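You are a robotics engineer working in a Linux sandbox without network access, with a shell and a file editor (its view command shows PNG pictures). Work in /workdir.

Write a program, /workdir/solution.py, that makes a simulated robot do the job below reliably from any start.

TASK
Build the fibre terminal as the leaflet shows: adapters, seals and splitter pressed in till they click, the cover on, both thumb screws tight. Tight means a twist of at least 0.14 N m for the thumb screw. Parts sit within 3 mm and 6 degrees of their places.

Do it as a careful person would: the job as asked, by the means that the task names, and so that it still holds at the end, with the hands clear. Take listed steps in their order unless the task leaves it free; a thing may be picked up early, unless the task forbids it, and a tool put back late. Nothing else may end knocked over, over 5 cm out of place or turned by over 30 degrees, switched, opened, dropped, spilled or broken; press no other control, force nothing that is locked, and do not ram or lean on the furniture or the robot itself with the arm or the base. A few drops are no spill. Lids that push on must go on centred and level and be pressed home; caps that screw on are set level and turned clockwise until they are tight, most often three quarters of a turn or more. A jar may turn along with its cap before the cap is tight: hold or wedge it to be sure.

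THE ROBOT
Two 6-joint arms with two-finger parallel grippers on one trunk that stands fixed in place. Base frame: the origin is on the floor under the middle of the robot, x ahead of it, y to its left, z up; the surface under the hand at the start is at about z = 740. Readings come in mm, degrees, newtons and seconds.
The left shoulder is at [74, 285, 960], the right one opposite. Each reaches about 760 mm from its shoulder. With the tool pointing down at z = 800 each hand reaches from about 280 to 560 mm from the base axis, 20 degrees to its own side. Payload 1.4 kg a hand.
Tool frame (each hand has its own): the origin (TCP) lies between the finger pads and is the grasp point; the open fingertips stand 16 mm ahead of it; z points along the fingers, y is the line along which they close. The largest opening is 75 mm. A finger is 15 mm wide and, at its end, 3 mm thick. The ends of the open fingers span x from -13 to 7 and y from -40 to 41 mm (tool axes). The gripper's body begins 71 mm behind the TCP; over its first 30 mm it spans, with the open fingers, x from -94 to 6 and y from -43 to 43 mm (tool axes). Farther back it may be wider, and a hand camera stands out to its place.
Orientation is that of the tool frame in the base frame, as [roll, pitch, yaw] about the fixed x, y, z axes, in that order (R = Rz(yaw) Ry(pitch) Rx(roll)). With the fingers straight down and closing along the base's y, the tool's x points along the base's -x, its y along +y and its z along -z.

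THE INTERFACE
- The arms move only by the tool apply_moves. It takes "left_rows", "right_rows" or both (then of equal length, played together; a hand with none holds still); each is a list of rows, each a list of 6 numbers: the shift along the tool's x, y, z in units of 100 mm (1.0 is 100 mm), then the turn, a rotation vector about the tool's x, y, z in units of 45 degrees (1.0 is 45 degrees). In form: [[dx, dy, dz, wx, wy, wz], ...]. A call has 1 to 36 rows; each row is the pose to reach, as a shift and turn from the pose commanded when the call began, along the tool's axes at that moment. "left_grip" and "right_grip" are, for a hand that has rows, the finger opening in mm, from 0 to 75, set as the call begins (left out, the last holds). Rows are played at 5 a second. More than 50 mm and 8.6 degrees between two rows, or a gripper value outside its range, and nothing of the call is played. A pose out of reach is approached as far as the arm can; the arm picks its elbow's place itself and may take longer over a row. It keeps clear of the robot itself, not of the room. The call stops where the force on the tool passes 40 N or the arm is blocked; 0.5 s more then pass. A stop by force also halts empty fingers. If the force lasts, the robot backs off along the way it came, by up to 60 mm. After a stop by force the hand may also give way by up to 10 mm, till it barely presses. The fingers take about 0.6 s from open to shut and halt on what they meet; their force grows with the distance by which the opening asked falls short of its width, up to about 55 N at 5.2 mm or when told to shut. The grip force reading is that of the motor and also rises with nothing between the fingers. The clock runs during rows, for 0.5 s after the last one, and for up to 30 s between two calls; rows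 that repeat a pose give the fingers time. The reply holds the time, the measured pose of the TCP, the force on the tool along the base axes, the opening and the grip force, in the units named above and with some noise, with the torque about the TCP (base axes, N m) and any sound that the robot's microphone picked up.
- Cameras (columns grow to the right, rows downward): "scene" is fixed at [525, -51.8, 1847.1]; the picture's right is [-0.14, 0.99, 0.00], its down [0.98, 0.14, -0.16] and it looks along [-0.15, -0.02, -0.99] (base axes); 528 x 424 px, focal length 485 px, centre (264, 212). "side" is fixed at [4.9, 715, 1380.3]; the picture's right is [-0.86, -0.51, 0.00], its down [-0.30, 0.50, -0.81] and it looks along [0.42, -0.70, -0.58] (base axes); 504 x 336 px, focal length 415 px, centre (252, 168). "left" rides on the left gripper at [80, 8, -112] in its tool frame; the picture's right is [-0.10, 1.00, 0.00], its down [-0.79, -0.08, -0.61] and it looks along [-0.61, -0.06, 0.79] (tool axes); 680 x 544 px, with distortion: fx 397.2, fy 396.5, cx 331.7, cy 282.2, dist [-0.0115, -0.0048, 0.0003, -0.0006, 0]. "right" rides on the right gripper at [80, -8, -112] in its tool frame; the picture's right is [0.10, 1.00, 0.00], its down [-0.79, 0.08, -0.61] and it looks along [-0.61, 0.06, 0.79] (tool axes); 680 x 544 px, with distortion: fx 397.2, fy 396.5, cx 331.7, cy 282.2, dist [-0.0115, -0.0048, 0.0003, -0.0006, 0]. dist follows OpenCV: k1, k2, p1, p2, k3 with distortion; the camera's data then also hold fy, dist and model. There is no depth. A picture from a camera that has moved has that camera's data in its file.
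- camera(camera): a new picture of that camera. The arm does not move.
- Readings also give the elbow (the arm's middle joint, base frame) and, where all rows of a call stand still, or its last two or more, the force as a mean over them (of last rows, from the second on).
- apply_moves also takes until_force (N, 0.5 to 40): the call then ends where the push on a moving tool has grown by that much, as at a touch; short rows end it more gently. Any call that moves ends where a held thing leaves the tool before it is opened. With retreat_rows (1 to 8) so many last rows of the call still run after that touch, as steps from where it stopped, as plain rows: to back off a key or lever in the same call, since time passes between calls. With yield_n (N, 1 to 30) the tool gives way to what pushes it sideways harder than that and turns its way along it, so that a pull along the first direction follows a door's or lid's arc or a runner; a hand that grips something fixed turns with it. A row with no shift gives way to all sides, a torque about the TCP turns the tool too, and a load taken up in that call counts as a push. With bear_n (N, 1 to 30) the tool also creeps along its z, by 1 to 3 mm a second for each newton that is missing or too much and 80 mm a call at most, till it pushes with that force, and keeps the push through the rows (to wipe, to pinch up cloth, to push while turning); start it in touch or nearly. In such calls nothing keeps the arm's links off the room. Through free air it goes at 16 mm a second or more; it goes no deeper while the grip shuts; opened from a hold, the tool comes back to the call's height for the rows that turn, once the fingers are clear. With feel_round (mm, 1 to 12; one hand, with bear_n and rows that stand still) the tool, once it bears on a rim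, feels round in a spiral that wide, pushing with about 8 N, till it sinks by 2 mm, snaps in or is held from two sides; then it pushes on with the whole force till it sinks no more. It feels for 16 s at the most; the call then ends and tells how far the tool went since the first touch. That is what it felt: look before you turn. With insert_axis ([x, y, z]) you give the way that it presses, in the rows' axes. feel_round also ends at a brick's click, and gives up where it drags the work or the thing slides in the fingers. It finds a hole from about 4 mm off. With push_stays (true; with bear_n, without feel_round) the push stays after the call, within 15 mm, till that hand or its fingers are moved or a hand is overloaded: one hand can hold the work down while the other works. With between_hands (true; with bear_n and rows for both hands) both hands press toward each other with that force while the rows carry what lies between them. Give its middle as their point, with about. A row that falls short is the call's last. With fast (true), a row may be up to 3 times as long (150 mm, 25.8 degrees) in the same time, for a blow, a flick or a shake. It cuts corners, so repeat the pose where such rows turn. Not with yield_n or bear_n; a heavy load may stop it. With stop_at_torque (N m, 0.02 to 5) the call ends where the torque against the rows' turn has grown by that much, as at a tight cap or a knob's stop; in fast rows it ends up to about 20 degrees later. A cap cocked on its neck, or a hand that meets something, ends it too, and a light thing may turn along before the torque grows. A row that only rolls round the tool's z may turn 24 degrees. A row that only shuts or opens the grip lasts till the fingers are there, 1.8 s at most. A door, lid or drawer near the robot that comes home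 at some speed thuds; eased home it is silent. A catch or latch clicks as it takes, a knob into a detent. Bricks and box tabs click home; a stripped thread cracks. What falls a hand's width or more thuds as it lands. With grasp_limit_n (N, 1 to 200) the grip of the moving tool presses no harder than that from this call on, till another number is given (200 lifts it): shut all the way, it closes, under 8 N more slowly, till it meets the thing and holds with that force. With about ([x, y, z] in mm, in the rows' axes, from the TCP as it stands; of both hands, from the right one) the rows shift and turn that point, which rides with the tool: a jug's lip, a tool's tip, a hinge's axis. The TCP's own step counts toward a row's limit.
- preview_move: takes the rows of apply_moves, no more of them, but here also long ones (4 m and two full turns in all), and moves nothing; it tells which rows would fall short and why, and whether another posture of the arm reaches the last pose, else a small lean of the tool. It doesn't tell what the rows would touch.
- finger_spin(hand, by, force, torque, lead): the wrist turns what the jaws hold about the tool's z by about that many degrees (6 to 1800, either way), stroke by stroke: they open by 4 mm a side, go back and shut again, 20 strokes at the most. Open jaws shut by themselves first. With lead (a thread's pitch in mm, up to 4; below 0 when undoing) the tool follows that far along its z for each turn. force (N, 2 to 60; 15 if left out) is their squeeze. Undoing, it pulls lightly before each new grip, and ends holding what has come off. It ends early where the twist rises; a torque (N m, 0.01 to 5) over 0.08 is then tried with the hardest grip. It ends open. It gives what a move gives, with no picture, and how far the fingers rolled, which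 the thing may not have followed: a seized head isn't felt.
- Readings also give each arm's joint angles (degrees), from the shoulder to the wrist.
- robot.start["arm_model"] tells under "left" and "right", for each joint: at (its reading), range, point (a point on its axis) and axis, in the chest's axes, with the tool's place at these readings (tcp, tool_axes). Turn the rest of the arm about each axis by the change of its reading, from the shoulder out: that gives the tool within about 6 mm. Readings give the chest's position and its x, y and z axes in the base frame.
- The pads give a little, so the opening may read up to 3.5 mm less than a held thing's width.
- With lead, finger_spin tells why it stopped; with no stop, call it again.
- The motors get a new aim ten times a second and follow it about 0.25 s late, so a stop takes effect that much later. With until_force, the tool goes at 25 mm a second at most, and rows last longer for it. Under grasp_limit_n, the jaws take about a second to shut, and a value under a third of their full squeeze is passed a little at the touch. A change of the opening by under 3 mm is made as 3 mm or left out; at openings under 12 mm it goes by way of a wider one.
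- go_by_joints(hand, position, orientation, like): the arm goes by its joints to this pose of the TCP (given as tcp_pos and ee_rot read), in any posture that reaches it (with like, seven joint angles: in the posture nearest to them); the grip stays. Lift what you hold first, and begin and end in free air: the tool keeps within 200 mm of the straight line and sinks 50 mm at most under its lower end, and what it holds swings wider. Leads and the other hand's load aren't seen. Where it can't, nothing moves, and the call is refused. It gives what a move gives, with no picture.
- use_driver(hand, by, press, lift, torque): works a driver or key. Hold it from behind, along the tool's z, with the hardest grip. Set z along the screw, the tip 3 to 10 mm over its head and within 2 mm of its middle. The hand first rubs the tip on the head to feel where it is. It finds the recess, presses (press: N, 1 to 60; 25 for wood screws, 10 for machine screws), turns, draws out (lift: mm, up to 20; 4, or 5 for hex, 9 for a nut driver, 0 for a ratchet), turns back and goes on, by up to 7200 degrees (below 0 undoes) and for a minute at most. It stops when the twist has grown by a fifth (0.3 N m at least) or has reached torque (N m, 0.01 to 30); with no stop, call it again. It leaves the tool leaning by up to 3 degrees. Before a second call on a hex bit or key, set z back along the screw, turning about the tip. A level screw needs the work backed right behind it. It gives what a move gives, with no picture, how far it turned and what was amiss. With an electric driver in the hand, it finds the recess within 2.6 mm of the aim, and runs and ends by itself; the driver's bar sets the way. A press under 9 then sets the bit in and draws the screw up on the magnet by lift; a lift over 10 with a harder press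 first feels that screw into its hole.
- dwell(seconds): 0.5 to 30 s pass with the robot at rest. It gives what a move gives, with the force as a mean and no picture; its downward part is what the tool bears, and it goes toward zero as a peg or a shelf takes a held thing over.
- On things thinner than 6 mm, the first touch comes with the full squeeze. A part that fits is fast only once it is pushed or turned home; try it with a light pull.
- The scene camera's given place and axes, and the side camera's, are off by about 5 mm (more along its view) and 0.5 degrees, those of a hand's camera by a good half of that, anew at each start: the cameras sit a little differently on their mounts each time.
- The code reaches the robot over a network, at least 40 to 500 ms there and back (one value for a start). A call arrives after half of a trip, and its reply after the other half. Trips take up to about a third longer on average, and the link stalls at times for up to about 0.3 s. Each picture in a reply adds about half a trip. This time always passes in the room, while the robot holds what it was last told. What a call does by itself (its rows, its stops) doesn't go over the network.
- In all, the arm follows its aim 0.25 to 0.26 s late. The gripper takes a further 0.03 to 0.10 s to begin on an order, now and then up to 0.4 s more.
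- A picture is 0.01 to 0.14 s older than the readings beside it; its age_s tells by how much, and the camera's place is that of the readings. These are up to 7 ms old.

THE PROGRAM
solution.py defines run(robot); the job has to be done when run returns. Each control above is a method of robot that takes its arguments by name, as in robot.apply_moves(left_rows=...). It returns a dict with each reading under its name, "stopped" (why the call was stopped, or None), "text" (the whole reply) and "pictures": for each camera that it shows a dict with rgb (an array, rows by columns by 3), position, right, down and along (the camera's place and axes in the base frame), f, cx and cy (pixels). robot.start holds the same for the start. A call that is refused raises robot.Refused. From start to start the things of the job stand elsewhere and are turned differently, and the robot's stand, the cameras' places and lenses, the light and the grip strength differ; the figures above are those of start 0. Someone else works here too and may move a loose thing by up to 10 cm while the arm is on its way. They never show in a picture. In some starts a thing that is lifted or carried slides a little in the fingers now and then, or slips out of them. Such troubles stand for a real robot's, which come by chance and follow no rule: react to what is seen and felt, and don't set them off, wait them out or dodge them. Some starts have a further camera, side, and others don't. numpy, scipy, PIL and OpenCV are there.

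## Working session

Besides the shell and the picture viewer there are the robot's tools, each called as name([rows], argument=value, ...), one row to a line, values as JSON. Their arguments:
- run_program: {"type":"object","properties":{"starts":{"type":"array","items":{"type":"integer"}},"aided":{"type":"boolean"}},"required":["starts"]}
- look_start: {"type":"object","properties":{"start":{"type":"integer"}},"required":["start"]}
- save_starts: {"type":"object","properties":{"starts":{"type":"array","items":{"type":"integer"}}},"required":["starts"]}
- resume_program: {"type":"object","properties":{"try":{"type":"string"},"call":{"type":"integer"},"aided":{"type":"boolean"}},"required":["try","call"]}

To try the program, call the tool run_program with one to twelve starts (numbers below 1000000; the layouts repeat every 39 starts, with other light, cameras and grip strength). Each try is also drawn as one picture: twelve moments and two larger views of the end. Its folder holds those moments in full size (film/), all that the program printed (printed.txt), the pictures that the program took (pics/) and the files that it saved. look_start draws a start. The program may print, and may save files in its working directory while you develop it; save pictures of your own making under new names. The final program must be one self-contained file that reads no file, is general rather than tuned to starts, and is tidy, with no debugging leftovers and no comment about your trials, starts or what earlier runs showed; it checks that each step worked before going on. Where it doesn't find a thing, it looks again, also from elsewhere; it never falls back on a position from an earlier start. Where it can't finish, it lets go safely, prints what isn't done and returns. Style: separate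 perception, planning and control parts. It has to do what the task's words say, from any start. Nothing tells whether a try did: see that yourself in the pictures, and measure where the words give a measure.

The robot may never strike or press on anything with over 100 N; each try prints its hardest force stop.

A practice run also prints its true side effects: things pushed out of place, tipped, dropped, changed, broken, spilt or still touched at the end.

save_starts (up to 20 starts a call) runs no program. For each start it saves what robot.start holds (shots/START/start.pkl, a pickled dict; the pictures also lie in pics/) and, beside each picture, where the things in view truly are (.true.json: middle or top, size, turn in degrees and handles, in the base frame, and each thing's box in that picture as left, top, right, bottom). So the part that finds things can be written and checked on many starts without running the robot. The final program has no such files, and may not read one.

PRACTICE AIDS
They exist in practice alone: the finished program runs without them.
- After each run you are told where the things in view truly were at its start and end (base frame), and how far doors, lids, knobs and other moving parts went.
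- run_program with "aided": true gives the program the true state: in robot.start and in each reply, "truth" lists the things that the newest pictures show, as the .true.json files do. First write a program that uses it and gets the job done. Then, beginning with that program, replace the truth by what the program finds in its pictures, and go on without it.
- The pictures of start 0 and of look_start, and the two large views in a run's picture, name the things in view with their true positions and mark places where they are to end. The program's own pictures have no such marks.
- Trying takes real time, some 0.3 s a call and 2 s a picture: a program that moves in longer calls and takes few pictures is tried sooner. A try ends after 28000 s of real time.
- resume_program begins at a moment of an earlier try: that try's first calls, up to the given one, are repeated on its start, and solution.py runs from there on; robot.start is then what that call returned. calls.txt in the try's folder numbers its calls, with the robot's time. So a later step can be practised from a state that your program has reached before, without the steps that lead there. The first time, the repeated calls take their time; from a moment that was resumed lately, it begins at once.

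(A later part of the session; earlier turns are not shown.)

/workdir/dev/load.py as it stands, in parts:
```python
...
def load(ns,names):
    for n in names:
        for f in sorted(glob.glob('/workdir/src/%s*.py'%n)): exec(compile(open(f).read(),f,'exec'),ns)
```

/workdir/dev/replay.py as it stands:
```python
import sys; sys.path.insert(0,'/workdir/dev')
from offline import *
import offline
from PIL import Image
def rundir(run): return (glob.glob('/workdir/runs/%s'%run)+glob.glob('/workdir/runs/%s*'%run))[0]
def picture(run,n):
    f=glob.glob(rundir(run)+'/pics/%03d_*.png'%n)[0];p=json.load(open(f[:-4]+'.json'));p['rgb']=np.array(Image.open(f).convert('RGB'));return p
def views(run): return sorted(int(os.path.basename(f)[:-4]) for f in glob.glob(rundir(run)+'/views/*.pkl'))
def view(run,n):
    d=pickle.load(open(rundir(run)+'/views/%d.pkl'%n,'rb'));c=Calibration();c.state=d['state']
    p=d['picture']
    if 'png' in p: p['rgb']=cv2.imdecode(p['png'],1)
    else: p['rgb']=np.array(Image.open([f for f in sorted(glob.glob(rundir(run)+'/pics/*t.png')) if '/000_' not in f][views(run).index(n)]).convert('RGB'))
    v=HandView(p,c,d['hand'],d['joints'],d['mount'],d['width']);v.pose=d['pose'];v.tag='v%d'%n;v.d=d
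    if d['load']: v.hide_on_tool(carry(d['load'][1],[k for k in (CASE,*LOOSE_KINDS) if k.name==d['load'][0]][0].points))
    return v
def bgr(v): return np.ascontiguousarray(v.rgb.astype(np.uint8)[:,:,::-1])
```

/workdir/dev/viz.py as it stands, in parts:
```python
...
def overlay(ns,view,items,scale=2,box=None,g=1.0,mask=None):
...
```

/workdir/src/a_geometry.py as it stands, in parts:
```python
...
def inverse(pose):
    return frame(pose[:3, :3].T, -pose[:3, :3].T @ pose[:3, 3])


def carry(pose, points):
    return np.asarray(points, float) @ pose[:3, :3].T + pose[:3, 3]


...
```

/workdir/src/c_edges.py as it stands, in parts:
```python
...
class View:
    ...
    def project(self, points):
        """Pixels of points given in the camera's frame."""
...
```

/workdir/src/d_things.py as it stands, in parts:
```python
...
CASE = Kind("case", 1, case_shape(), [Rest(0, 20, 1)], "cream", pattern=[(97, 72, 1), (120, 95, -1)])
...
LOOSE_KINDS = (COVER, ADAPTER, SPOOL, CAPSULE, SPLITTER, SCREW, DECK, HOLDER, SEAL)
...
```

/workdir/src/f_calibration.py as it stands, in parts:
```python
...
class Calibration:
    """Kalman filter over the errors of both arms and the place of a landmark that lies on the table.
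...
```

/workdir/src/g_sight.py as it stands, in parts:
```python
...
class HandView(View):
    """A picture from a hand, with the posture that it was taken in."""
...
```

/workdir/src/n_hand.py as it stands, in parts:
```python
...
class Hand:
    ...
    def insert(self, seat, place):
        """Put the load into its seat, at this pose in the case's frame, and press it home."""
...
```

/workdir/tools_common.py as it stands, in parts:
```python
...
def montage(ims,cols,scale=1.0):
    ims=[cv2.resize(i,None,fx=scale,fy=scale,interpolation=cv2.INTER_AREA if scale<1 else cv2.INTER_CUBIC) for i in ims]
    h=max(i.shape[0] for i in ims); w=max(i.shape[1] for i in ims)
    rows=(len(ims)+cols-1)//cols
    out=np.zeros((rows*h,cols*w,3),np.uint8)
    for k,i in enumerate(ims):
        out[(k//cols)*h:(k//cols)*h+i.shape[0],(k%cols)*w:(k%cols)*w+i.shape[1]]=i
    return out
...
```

```bash
cd /workdir; cat > tmp/lg.sh <<'E'
# usage: lg.sh run [from] [to] : compact log
f=$(ls -d /workdir/runs/$1*|head -1)/log.txt
awk -v a=${2:-0} -v b=${3:-99999} '$1+0>=a && $1+0<=b' $f | grep -v -E "^[0-9]+ (saw|case v|--- |held|press |examined|REPLY heard=snap)" | sed -E 's/ +/ /g; s/\[ /[/g; s/ \]/]/g' | cut -c1-${W:-175}
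E
bash tmp/lg.sh 031_start0 30 | head -120
```

```text
33 === PHASE look_round
39 === PHASE place_case
39 case places n=4272 present=inf best=17.6
39 HOP screw left cost=3.12 at=[314.85 57.05 749.72] rolls=[90 90] tilt=0.0 askew=False goal=None to=[340. 170.]
53 gripped screw width=20.5 due=21.5 off=[0.01 0.33 1.22 -0.19 -0.42 -0.05]
62 HOP case right cost=1.17 at=[474.86 -18.2 760.] rolls=[0 0] tilt=12.0 askew=False goal=0 to=[380. 20.]
73 gripped case width=2.9 due=3 off=[-0.25 0.08 0.23 -0.04 0.08 -0.25]
81 === PHASE assemble
81 HOP adapter right cost=0.0 at=[351.71 -133.24 744.6] rolls=[0 0] tilt=0.0 askew=False goal=0 to=[314.28 72.27]
91 gripped adapter width=26.2 due=27.4 off=[0.61 0.59 1.31 -0.12 0.05 0.17]
108 tap nudge=[2. 0. 0.] miss=[-0.21 0.07] before=[2.03 -0.09 0.71] after=[1.75 0.12 -0.17]
114 tap nudge=[2. 0.45 0.] miss=[0.41 -0.08] before=[3.38 -0.29 2.91] after=[1.15 0.22 -3.02]
122 pressed offset=[0.94 -0.19 0.46] clicks=1
125 in seat adapter q=0.85 n=160 off=[0.21 0.1 1.21 -0.38 0.43 0.48] top=1.35
125 HOP adapter right cost=0.02 at=[297.03 -268.32 745.2] rolls=[0 0] tilt=0.0 askew=False goal=0 to=[313.73 37.48]
134 gripped adapter width=26.2 due=27.4 off=[-0.64 0.6 -0.53 0.01 0.44 0.37]
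154 tap nudge=[2. 0. 0.] miss=[0.01 0.07] before=[2.54 -0.34 1.52] after=[0.42 0.44 -3.06]
163 pressed offset=[-0.44 0.11 0.49] clicks=1
166 in seat adapter q=0.86 n=160 off=[0.08 0.07 0.91 -0.54 0.91 -0.08] top=1.14
166 HOP adapter right cost=0.22 at=[519.76 -198.2 744.66] rolls=[0 0] tilt=0.0 askew=False goal=0 to=[312.65 2.6]
174 gripped adapter width=26.2 due=27.4 off=[0.36 0.54 -0.76 0.13 -0.15 0.11]
191 tap nudge=[2. 0. 0.] miss=[0.73 -0.07] before=[3.01 -0.32 0.79] after=[2.46 0.14 -0.22]
198 tap nudge=[2. 0.45 0.] miss=[-0.76 -0.01] before=[2.22 -0.41 2.72] after=[0.94 0.54 -3.57]
206 pressed offset=[-0.32 -0.49 0.18] clicks=1
209 in seat adapter q=0.85 n=160 off=[0.15 0.05 1.16 -0.2 0.73 0.2] top=1.3
209 HOP adapter right cost=0.29 at=[563.9 -257.42 744.31] rolls=[0 0] tilt=0.0 askew=False goal=0 to=[313.45 -34.59]
220 gripped adapter width=26.2 due=27.4 off=[-0.52 0.21 -1.04 -0.23 -0.22 0.26]
234 tap nudge=[2. 0. 0.] miss=[-0.33 0.09] before=[2.03 -0.26 0.98] after=[1.33 0.53 -3.67]
242 pressed offset=[0.72 -0.29 0.03] clicks=1
245 in seat adapter q=0.84 n=160 off=[0.32 0.1 1.29 -0.94 0.43 0.36] top=1.56
245 HOP seal right cost=3.02 at=[441.27 -131.85 747.4] rolls=[90 0] tilt=40.0 askew=False goal=None to=[420. -130.]
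253 gripped seal width=21.1 due=21.8 off=[0.3 -0.8 -0.35 -0.05 -0.05 0.1]
262 HOP seal right cost=0.0 at=[419.5 -131.63 749.45] rolls=[0 0] tilt=0.0 askew=False goal=1 to=[447.44 -40.94]
270 gripped seal width=12.2 due=13.3 off=[-0.12 0.25 -0.5 0.03 -0.02 0.2]
289 tap nudge=[0. 0. 0.] miss=[-0.35 -0.24] before=[-0.37 -0.21 -0.08] after=[-0.38 -0.4 -0.49]
299 tap nudge=[0. 0.45 0.] miss=[0.36 0.02] before=[0.16 0.73 -0.8] after=[-0.54 0.62 -2.76]
305 pressed offset=[0.55 0.81 -0.1] clicks=1
308 in seat seal q=0.9 n=118 off=[0.01 -0.49 0.27 -1.94 -2.04 0.76] top=0.88
308 HOP seal right cost=3.51 at=[379.92 -412.8 748.18] rolls=[90 0] tilt=-37.0 askew=False goal=None to=[320. -110.]
318 gripped seal width=21.1 due=21.8 off=[-0.51 0.83 1.35 -0.26 -0.06 -0.15]
327 HOP seal left cost=0.11 at=[319.36 -112.49 749.38] rolls=[0 0] tilt=0.0 askew=False goal=0 to=[448.24 78.35]
339 gripped seal width=12.2 due=13.3 off=[1.09 0.65 -0.11 0.26 -0.15 0.05]
352 tap nudge=[0. 0. 0.] miss=[0.07 0.29] before=[0.07 0.29 0.01] after=[0.23 -0.66 -4.61]
358 pressed offset=[0.71 -0.11 0.18] clicks=1
361 in seat seal q=0.89 n=120 off=[0.15 -0.37 -0.14 -1.22 2.05 0.24] top=0.39
361 HOP capsule right cost=0.0 at=[273.1 -110.99 749.54] rolls=[0 0] tilt=0.0 askew=False goal=0 to=[365.44 -16.13]
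370 gripped capsule width=19.0 due=20 off=[-1.22 -0.81 -1.34 -0.09 0.5 0.32]
391 tap nudge=[0. 0. 0.] miss=[-0.61 -0.06] before=[-0.54 -0.58 -1.02] after=[-0.53 -0.64 -2.11]
396 tap nudge=[0. 0.45 0.] miss=[-0.08 -0.19] before=[-0.14 0.76 0.99] after=[-0.06 -0.15 -2.87]
400 pressed offset=[0.56 -0.57 -0.2] clicks=0
403 in seat capsule q=0.71 n=106 off=[0.33 0.32 -0.74 -0.8 -0.04 -0.] top=-0.6
403 HOP spool right cost=0.39 at=[582.75 -321.82 749.37] rolls=[0 0] tilt=0.0 askew=False goal=0 to=[365.36 43.16]
408 not as planned
410 HOP spool right cost=0.37 at=[582.46 -322.89 749.16] rolls=[0 0] tilt=0.0 askew=False goal=0 to=[365.67 42.58]
415 not as planned
417 HOP spool right cost=0.35 at=[583.22 -322.02 749.32] rolls=[0 0] tilt=0.0 askew=False goal=0 to=[365.52 42.7]
424 gripped spool width=42.2 due=43 off=[-1.29 -0.22 -2.4 -0.02 0.47 -0.01]
445 tap nudge=[0. 0. 0.] miss=[-1.2 -0.09] before=[-1.46 -0.1 -0.57] after=[-1.59 -0.48 -5.13]
448 pressed offset=[-0.09 -0.58 0.94] clicks=0
451 in seat spool q=0.98 n=138 off=[-0.33 0.06 0.29 -0.13 -0.21 -0.] top=0.38
451 HOP splitter right cost=1.3 at=[444.49 -201.33 749.08] rolls=[0 0] tilt=0.0 askew=False goal=0 to=[414.73 18.4]
459 gripped splitter width=21.0 due=22 off=[-0.27 -0.08 -0.5 0.04 0.14 -0.04]
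474 tap nudge=[2. 0. 0.] miss=[-0.42 -0.11] before=[0.68 0.82 -2.67] after=[0.7 1.15 -4.05]
482 pressed offset=[0. 0.11 -0.3] clicks=1
485 in seat splitter q=0.93 n=153 off=[0.23 -0.06 0.3 -0.24 -0.21 0.12] top=0.47
485 HOP deck left cost=0.85 at=[280.91 281.03 750.28] rolls=[0 0] tilt=0.0 askew=False goal=0 to=[378.67 18.59]
497 gripped deck width=51.4 due=52 off=[1.11 -0.62 0.34 -0.23 0.04 0.05]
507 tap nudge=[0. 0. 0.] miss=[0.29 0.04] before=[-0.44 -0.69 -2.26] after=[-0.81 -0.99 -6.33]
510 pressed offset=[-0.83 -1.03 0.24] clicks=0
513 in seat deck q=0.89 n=226 off=[0.26 -0.6 -0.09 0.27 0.44 0.07] top=0.66
513 HOP cover left cost=0.0 at=[505.87 259.45 753.08] rolls=[0 0] tilt=0.0 askew=False goal=0 to=[378.75 19.45]
521 gripped cover width=13.6 due=14 off=[-0.55 -0.69 0.31 -0.29 -0.16 -0.28]
546 tap nudge=[0. 0. 0.] miss=[-0.31 -0.07] before=[-0.18 0.06 0.41] after=[-0.31 -0.23 -4.11]
550 pressed offset=[-0.22 0.55 0.76] clicks=0
553 in seat cover q=0.89 n=215 off=[0.33 0.2 1.13 0.22 0.04 -0.05] top=1.46
553 HOP screw right cost=0.06 at=[344.26 -216.64 751.69] rolls=[90 0] tilt=-37.0 askew=False goal=0 to=[379.96 85.48]
566 gripped screw width=20.6 due=21.5 off=[-1.4 0.44 -0.4 0.05 0.04 0.07]
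587 tap nudge=[0. 0. 0.] miss=[-0.32 0.08] before=[0.43 -1.39 4.93] after=[-0.47 0.15 -2.64]
592 tap nudge=[0. 1.35 0.] miss=[-0.07 -0.09] before=[1.3 -1.4 9.21] after=[0.21 0.66 -2.23]
600 tap nudge=[0. -1.35 0.] miss=[-0.01 -0.02] before=[0.63 -2.66 4.29] after=[-0.85 -1.72 -2.29]
608 tap nudge=[1.35 0. 0.] miss=[0.29 -0.17] before=[2.66 -2.18 6.83] after=[1.61 -0.91 -2.58]
624 tap nudge=[-1.35 0. 0.] miss=[-0.06 0.32] before=[-0.43 -1.68 6.74] after=[-0.42 -1.29 -2.76]
632 tap nudge=[1.89 2.43 0.] miss=[-0.05 -0.09] before=[3.36 -0.58 10.25] after=[2. 2.41 -2.95]
640 tap nudge=[-1.89 -2.43 0.] miss=[-0.2 0.1] before=[-1.12 -4.28 6.64] after=[-4.36 -2.04 -2.7]
646 tap nudge=[-2.43 1.89 0.] miss=[0.16 0.12] before=[-1.07 -0.35 8.01] after=[-2.53 1.79 -2.29]
656 tap nudge=[2.43 -1.89 0.] miss=[-0.27 -0.07] before=[2.84 -3.28 4.4] after=[0.04 -0.74 -6.81]
659 pressed offset=[2.11 0.33 -1.41] clicks=0
662 in seat screw q=0.82 n=112 off=[0.2 -0.15 0.13 -0.04 0.1 0.] top=0.15
662 HOP screw right cost=0.0 at=[338.1 170.23 751.02] rolls=[90 0] tilt=40.0 askew=False goal=0 to=[376.98 -51.21]
672 gripped screw width=20.5 due=21.5 off=[-0.87 -0.17 0.54 0.2 -0.12 -0.1]
684 tap nudge=[0. 0. 0.] miss=[0.21 0.09] before=[-1.34 0.16 3.19] after=[2.83 -0.42 -4.46]
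687 pressed offset=[1.98 -1.68 5.22] clicks=0
690 in seat screw q=0.15 n=72 off=[-0.23 -0.12 0.53 0.66 -1.37 -0.] top=0.82
690 TROUBLE the screw does not show in its seat
711 HOP screw right cost=0.0 at=[381.1 -128.41 750.41] rolls=[90 0] tilt=40.0 askew=False goal=0 to=[378.41 -51.06]
715 not as planned
733 HOP screw right cost=0.0 at=[381.61 -127.51 750.42] rolls=[90 0] tilt=40.0 askew=False goal=0 to=[378.51 -51.01]
737 not as planned
755 HOP screw right cost=0.0 at=[380.82 -127.19 750.41] rolls=[90 0] tilt=40.0 askew=False goal=0 to=[378.17 -50.89]
759 not as planned
775 HOP screw right cost=0.33 at=[385.74 -61.68 793.6] rolls=[90 0] tilt=-32.0 askew=False goal=0 to=[378.82 -51.02]
779 not as planned
797 HOP screw right cost=0.0 at=[381.07 -128. 750.31] rolls=[90 0] tilt=40.0 askew=False goal=0 to=[378.18 -51.09]
801 not as planned
819 HOP screw right cost=0.0 at=[381.19 -127.08 750.45] rolls=[90 0] tilt=40.0 askew=False goal=0 to=[378.41 -51.12]
823 not as planned
841 HOP screw right cost=0.0 at=[381.16 -127.23 750.43] rolls=[90 0] tilt=40.0 askew=False goal=0 to=[378.42 -51.14]
845 not as planned
863 CRASH Traceback (most recent call last):
```

```bash
cd /workdir; for s in 1 12 18; do echo == $s; W=150 bash tmp/lg.sh 031_start$s 30 | sed -n '/HOP seal/,$p' | head -24; done
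```

```text
== 1
41 HOP seal right cost=3.08 at=[343.2 -157.28 745.79] rolls=[90 0] tilt=40.0 askew=False goal=None to=[320. -150.]
48 gripped seal width=21.1 due=21.8 off=[-1.13 0.2 -0.14 -0.1 -0.06 0.16]
57 HOP case left cost=0.16 at=[452.61 -74. 760.] rolls=[0 0] tilt=12.0 askew=False goal=0 to=[440. -40.]
66 gripped case width=2.7 due=3 off=[0.48 0.59 -0.62 0.15 -0.08 -0.06]
74 === PHASE assemble
74 HOP adapter right cost=0.0 at=[440.15 -283.79 744.4] rolls=[0 0] tilt=0.0 askew=False goal=0 to=[375.4 15.29]
84 gripped adapter width=26.3 due=27.4 off=[0.08 -0.94 -0.56 -0.02 0.1 0.18]
103 tap nudge=[2. 0. 0.] miss=[-0.16 -0.02] before=[1.59 0.23 -0.83] after=[1.39 0.31 -4.48]
111 pressed offset=[0.22 -0.31 -0.83] clicks=1
114 in seat adapter q=0.84 n=160 off=[-0.22 -0.04 -0. -0.4 0.39 0.1] top=0.14
114 HOP adapter right cost=0.0 at=[504.53 -332.57 745.01] rolls=[0 0] tilt=0.0 askew=False goal=0 to=[375.92 -21.45]
121 gripped adapter width=26.3 due=27.4 off=[0.46 0.56 0.77 0.27 0.01 -0.3]
138 tap nudge=[2. 0. 0.] miss=[0.21 -0.1] before=[2.15 -0.03 -0.21] after=[1.42 0.49 -2.98]
146 pressed offset=[0.75 0.03 -0.96] clicks=1
149 in seat adapter q=0.84 n=160 off=[-0.06 -0.12 0.4 -0.48 0.49 0.26] top=0.57
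149 HOP adapter right cost=0.0 at=[523.65 -401.92 745.24] rolls=[0 0] tilt=0.0 askew=False goal=0 to=[375.67 -57.98]
156 gripped adapter width=26.3 due=27.4 off=[0.4 -0.31 0.67 0.05 -0.01 0.13]
177 tap nudge=[2. 0. 0.] miss=[0.21 -0.15] before=[2.21 -0.15 0.01] after=[1.58 0.66 -2.26]
185 pressed offset=[0.43 -0.21 -0.52] clicks=1
188 in seat adapter q=0.85 n=160 off=[-0.07 -0.09 0.17 -0.04 0.01 -0.3] top=0.18
188 HOP adapter right cost=1.82 at=[607.83 -321.84 744.33] rolls=[0 0] tilt=24.0 askew=False goal=0 to=[376.31 -94.28]
195 gripped adapter width=26.3 due=27.4 off=[-0.06 0.76 -0.6 -0.08 0.11 0.12]
212 tap nudge=[2. 0. 0.] miss=[0.44 -0.04] before=[2.71 -0.72 1.45] after=[2.3 0.34 -2.4]
220 pressed offset=[0.2 0.24 -0.3] clicks=1
== 12
190 HOP seal left cost=4.57 at=[372.65 -198.45 748.04] rolls=[90 0] tilt=45.0 askew=False goal=None to=[390. 170.]
201 gripped seal width=21.0 due=21.8 off=[0.05 -1.93 3.24 -0.35 0.02 0.08]
210 HOP seal left cost=0.02 at=[391.99 172.2 748.85] rolls=[0 0] tilt=0.0 askew=False goal=0 to=[496.35 92.25]
216 gripped seal width=12.2 due=13.3 off=[-0.75 0.34 -1.25 0.05 -0.01 -0.04]
229 tap nudge=[0. 0. 0.] miss=[-0.04 0.08] before=[0.04 0.39 -0.84] after=[0.21 0.19 -1.33]
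243 tap nudge=[0. 0.45 0.] miss=[-0.15 0.07] before=[-0.51 -0.87 3.8] after=[0.03 1.21 -1.56]
249 tap nudge=[0. -0.45 0.] miss=[0.35 -0.05] before=[0.3 -0.71 0.55] after=[0.49 0.1 -1.52]
265 tap nudge=[0.45 0. 0.] miss=[-0.62 -0.27] before=[-0.71 -2.37 5.83] after=[-0.17 -0.46 -1.46]
273 tap nudge=[-0.45 0. 0.] miss=[0.35 -0.12] before=[-0.58 -2.04 5.32] after=[0.07 0.18 -1.58]
286 tap nudge=[0.63 0.81 0.] miss=[-0.4 0.16] before=[-0.08 -0.26 3.36] after=[1.66 3.8 -2.73]
295 REPLY heard=None stopped=stopped in row 4 (left hand): the arm was blocked; the commanded pose is now the measured one
295 TROUBLE the left arm stopped short: stopped in row 4 (left hand): the arm was blocked; the commanded pose is now the measured one
304 HOP seal right cost=6.94 at=[439.28 180.26 747.15] rolls=[180 90] tilt=40.0 askew=False goal=None to=[310. -60.]
308 not as planned
308 HOP seal left cost=0.02 at=[438.16 178.68 749.05] rolls=[0 0] tilt=0.0 askew=False goal=0 to=[496.03 90.75]
312 not as planned
312 HOP seal right cost=6.86 at=[438.66 180.03 747.62] rolls=[180 90] tilt=40.0 askew=False goal=None to=[410. -140.]
316 not as planned
316 HOP seal left cost=0.02 at=[437.32 179.04 748.95] rolls=[0 0] tilt=0.0 askew=False goal=0 to=[495.65 91.16]
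325 gripped seal width=11.9 due=13.3 off=[-0.59 -0.57 -0.63 0.01 0.06 -0.07]
336 tap nudge=[0. 0. 0.] miss=[-0.18 0.07] before=[-0.26 -0.22 0.78] after=[-0.4 -0.91 -1.53]
344 tap nudge=[0. 0.45 0.] miss=[0.29 0.02] before=[0.04 -0.46 2.54] after=[0.22 0.07 -1.72]
352 tap nudge=[0. -0.45 0.] miss=[0.17 -0.09] before=[0.07 -0.94 1.09] after=[1.52 0.38 -3.49]
358 pressed offset=[3.56 -0.03 -1.67] clicks=1
== 18
257 HOP seal right cost=3.61 at=[250.89 -236.55 747.49] rolls=[90 0] tilt=-27.0 askew=False goal=None to=[410. -270.]
261 not as planned
261 HOP seal right cost=4.74 at=[544.22 -63.76 746.28] rolls=[90 0] tilt=35.0 askew=False goal=None to=[410. -270.]
269 gripped seal width=21.1 due=21.8 off=[0.65 0.25 0.41 0.13 -0.26 -0.27]
278 HOP seal right cost=0.23 at=[408.04 -273.19 748.85] rolls=[0 0] tilt=0.0 askew=False goal=1 to=[493.16 -94.89]
285 gripped seal width=12.2 due=13.3 off=[0.13 0.01 -0.87 -0.16 -0.18 -0.06]
295 tap nudge=[0. 0. 0.] miss=[0.24 -0.26] before=[0.21 -0.22 -0.13] after=[0.25 -0.87 -1.62]
302 tap nudge=[0. 0.45 0.] miss=[-0.29 -0.17] before=[0.21 -0.59 2.55] after=[-1.43 1.66 -0.44]
308 tap nudge=[0. -0.45 0.] miss=[-0.1 -0.21] before=[0.78 -2.2 4.57] after=[-1.06 -0.65 -0.46]
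313 tap nudge=[0.45 0. 0.] miss=[-0.18 -0.04] before=[0.76 -0.89 2.48] after=[-0.38 0.6 -0.9]
329 tap nudge=[-0.45 0. 0.] miss=[0.07 -0.58] before=[0.17 -1.55 2.83] after=[-0.1 -1.17 -0.69]
337 tap nudge=[0.63 0.81 0.] miss=[-0.19 -0.17] before=[0.8 0.01 1.85] after=[-0.23 1.67 -0.4]
345 tap nudge=[-0.63 -0.81 0.] miss=[-0.14 0.26] before=[0.16 -2.19 4.85] after=[0.13 -1.19 -0.97]
361 tap nudge=[-0.81 0.63 0.] miss=[-0.33 0.04] before=[-0.26 -0.87 4.56] after=[-1.23 -0.65 -0.11]
371 tap nudge=[0.81 -0.63 0.] miss=[-0.19 -0.03] before=[0.67 -0.76 0.28] after=[0.1 0.96 -6.06]
376 pressed offset=[1.16 0.47 -0.12] clicks=1
379 in seat seal q=0.9 n=120 off=[0.04 -0.1 0.57 -0.63 -1.17 0.36] top=0.87
381 HOP seal right cost=4.21 at=[286.33 -309.07 746.35] rolls=[90 0] tilt=-27.0 askew=False goal=None to=[320. 50.]
389 gripped seal width=21.1 due=21.8 off=[-0.55 -0.61 0.3 -0.07 0.18 -0.06]
398 case re-placed
398 HOP seal left cost=1.75 at=[320.76 47.11 749.41] rolls=[0 0] tilt=12.0 askew=False goal=0 to=[493.92 26.74]
402 not as planned
402 HOP seal left cost=6.87 at=[322.75 46.87 748.37] rolls=[180 90] tilt=-37.0 askew=False goal=None to=[300. 40.]
404 not as planned
```

```bash
cd /workdir; grep -E "held screw|examined screw" runs/031_start0/log.txt | sed -E 's/ +/ /g' | cut -c1-170 | sed -n '6,12p;18,24p'; cat >> dev/replay.py <<'E'
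from viz import overlay
KN={k.name:k for k in (CASE,*LOOSE_KINDS)}
def held_crop(run,n,r=70,S=3,g=0.7,mark=True):
    v=view(run,n);d=v.d;k=KN[d['load'][0]];P=inverse(v.mount)@d['load'][1];c=v.project(carry(P,k.points)).mean(0)
    v=HandView(d['picture'],Calibration(),d['hand'],d['joints'],d['mount'],d['width']);v.pose=d['pose']
    im=overlay(vars(offline),v,[(k.shape,P)] if mark else [],S,(c[0]-r,c[1]-r,c[0]+r,c[1]+r),g);cv2.putText(im,str(n),(3,16),0,0.6,(0,0,255));return im
E
python - <<'E'
import sys; sys.path.insert(0,'/workdir/dev')
from replay import *
ims=[]
for run,kind,idx in (('031_start0','screw',(3,4,-2,-1)),('031_start0','seal',(0,2,3,4)),('031_start12','seal',(2,3,4,8))):
    ns=[n for n in views(run) if (pickle.load(open(rundir(run)+'/views/%d.pkl'%n,'rb'))['load'] or [0])[0]==kind]
    ims+=[held_crop(run,ns[i],60,3) for i in idx]
cv2.imwrite('tmp/a.png',montage(ims,4,1))
E
```

```text
557 examined screw 90 at=[ 344.24 -218.27 751.56] yaw=25.39 q=0.94 moved=[-0.03 -1.63 -0.12]
561 examined screw 90 at=[ 344.47 -217.98 751.83] yaw=25.45 q=0.92 moved=[0.23 0.3 0.26]
568 held screw v568 q=0.81 off=[-0.89 -0.08 -0.86 0.04 0.71 -0.06] seen=[-1.68 -0.02 0.44 0.07 0.32 -0.09]
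570 held screw v570 q=0.87 off=[-0.89 -0.08 -0.86 0.04 0.71 -0.06] seen=[-0.85 0.01 -1.44 -0.1 -1.71 0.14]
574 held screw v574 q=0.92 off=[-0.89 -0.08 -0.86 0.04 0.71 -0.06] seen=[-0.73 -0.1 -1.55 0.1 -1.05 -0.13]
590 held screw v590 q=0.86 off=[-0.89 -0.08 -0.86 0.04 0.71 -0.06] seen=[-0.61 -0.07 -1.84 0.07 -1.07 -0.08]
595 held screw v595 q=0.89 off=[-0.89 -0.08 -0.86 0.04 0.71 -0.06] seen=[-0.48 -0.11 -2.05 0.09 -0.8 -0.12]
649 held screw v649 q=0.86 off=[-0.89 -0.08 -0.86 0.04 0.71 -0.06] seen=[-0.28 -0.15 -2.52 0.2 -0.06 -0.27]
664 examined screw 90 at=[338.17 172.05 750.18] yaw=-45.49 q=0.92 moved=[ 0.08 1.82 -0.84]
667 examined screw 90 at=[338.44 173.07 750.25] yaw=-44.31 q=0.9 moved=[0.26 1.02 0.07]
674 held screw v674 q=0.95 off=[-1.06 0.06 0.43 -0.02 -0.49 -0.02] seen=[-1.12 0.12 0.07 -0.06 -1.12 -0.07]
676 held screw v676 q=0.95 off=[-1.06 0.06 0.43 -0.02 -0.49 -0.02] seen=[-0.73 0.09 0.3 -0.02 -0.08 -0.02]
680 held screw v680 q=0.95 off=[-1.06 0.06 0.43 -0.02 -0.49 -0.02] seen=[-0.87 0.08 -0.19 -0.03 -0.93 -0.03]
715 examined screw 90 at=[ 364.41 -109.12 750.76] yaw=-41.97 q=0.1 moved=[-16.69 19.3 0.34]
```

View /workdir/tmp/a.png

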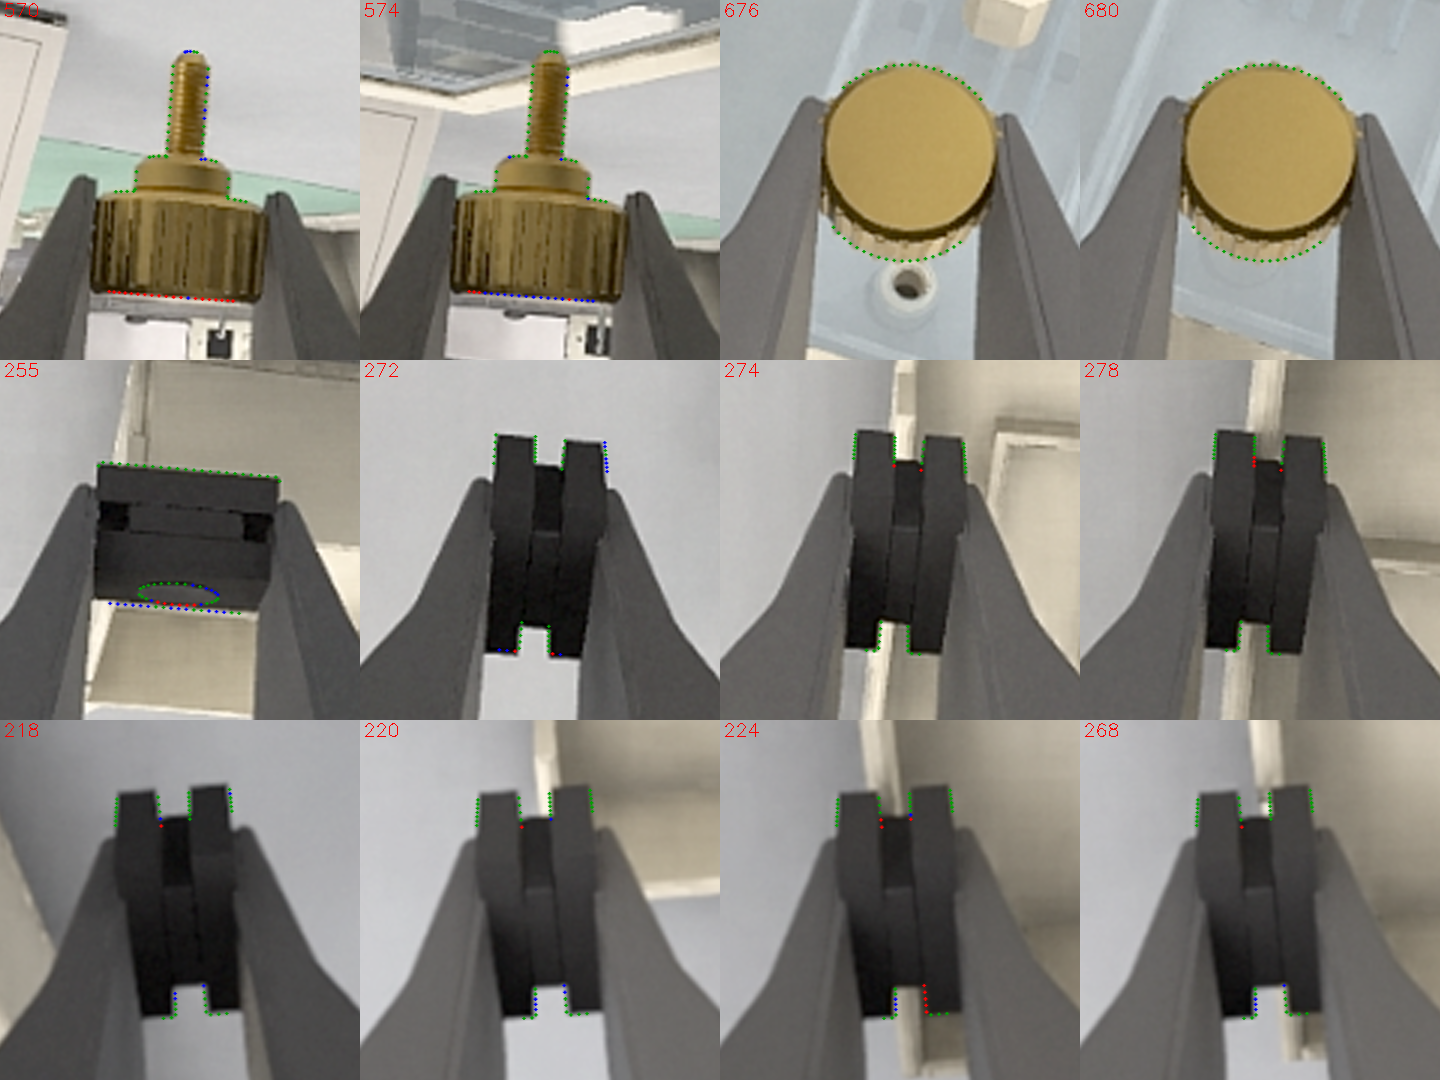

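```bash
cd /workdir; ls; wc -l src/*.py
```

```text
build.py
dev
pics
runs
shots
solution.py
src
src_old
start0
tmp
tools_common.py
   117 src/a_geometry.py
   142 src/b_shape.py
   197 src/c_edges.py
   284 src/d_things.py
    69 src/e_kinematics.py
   129 src/f_calibration.py
    72 src/g_sight.py
   139 src/h_arm.py
   135 src/i_chart.py
   174 src/j_world.py
    95 src/k_grasps.py
    68 src/l_terrain.py
   325 src/m_planner.py
   286 src/n_hand.py
   213 src/o_job.py
    92 src/z_dev.py
  2537 total
```

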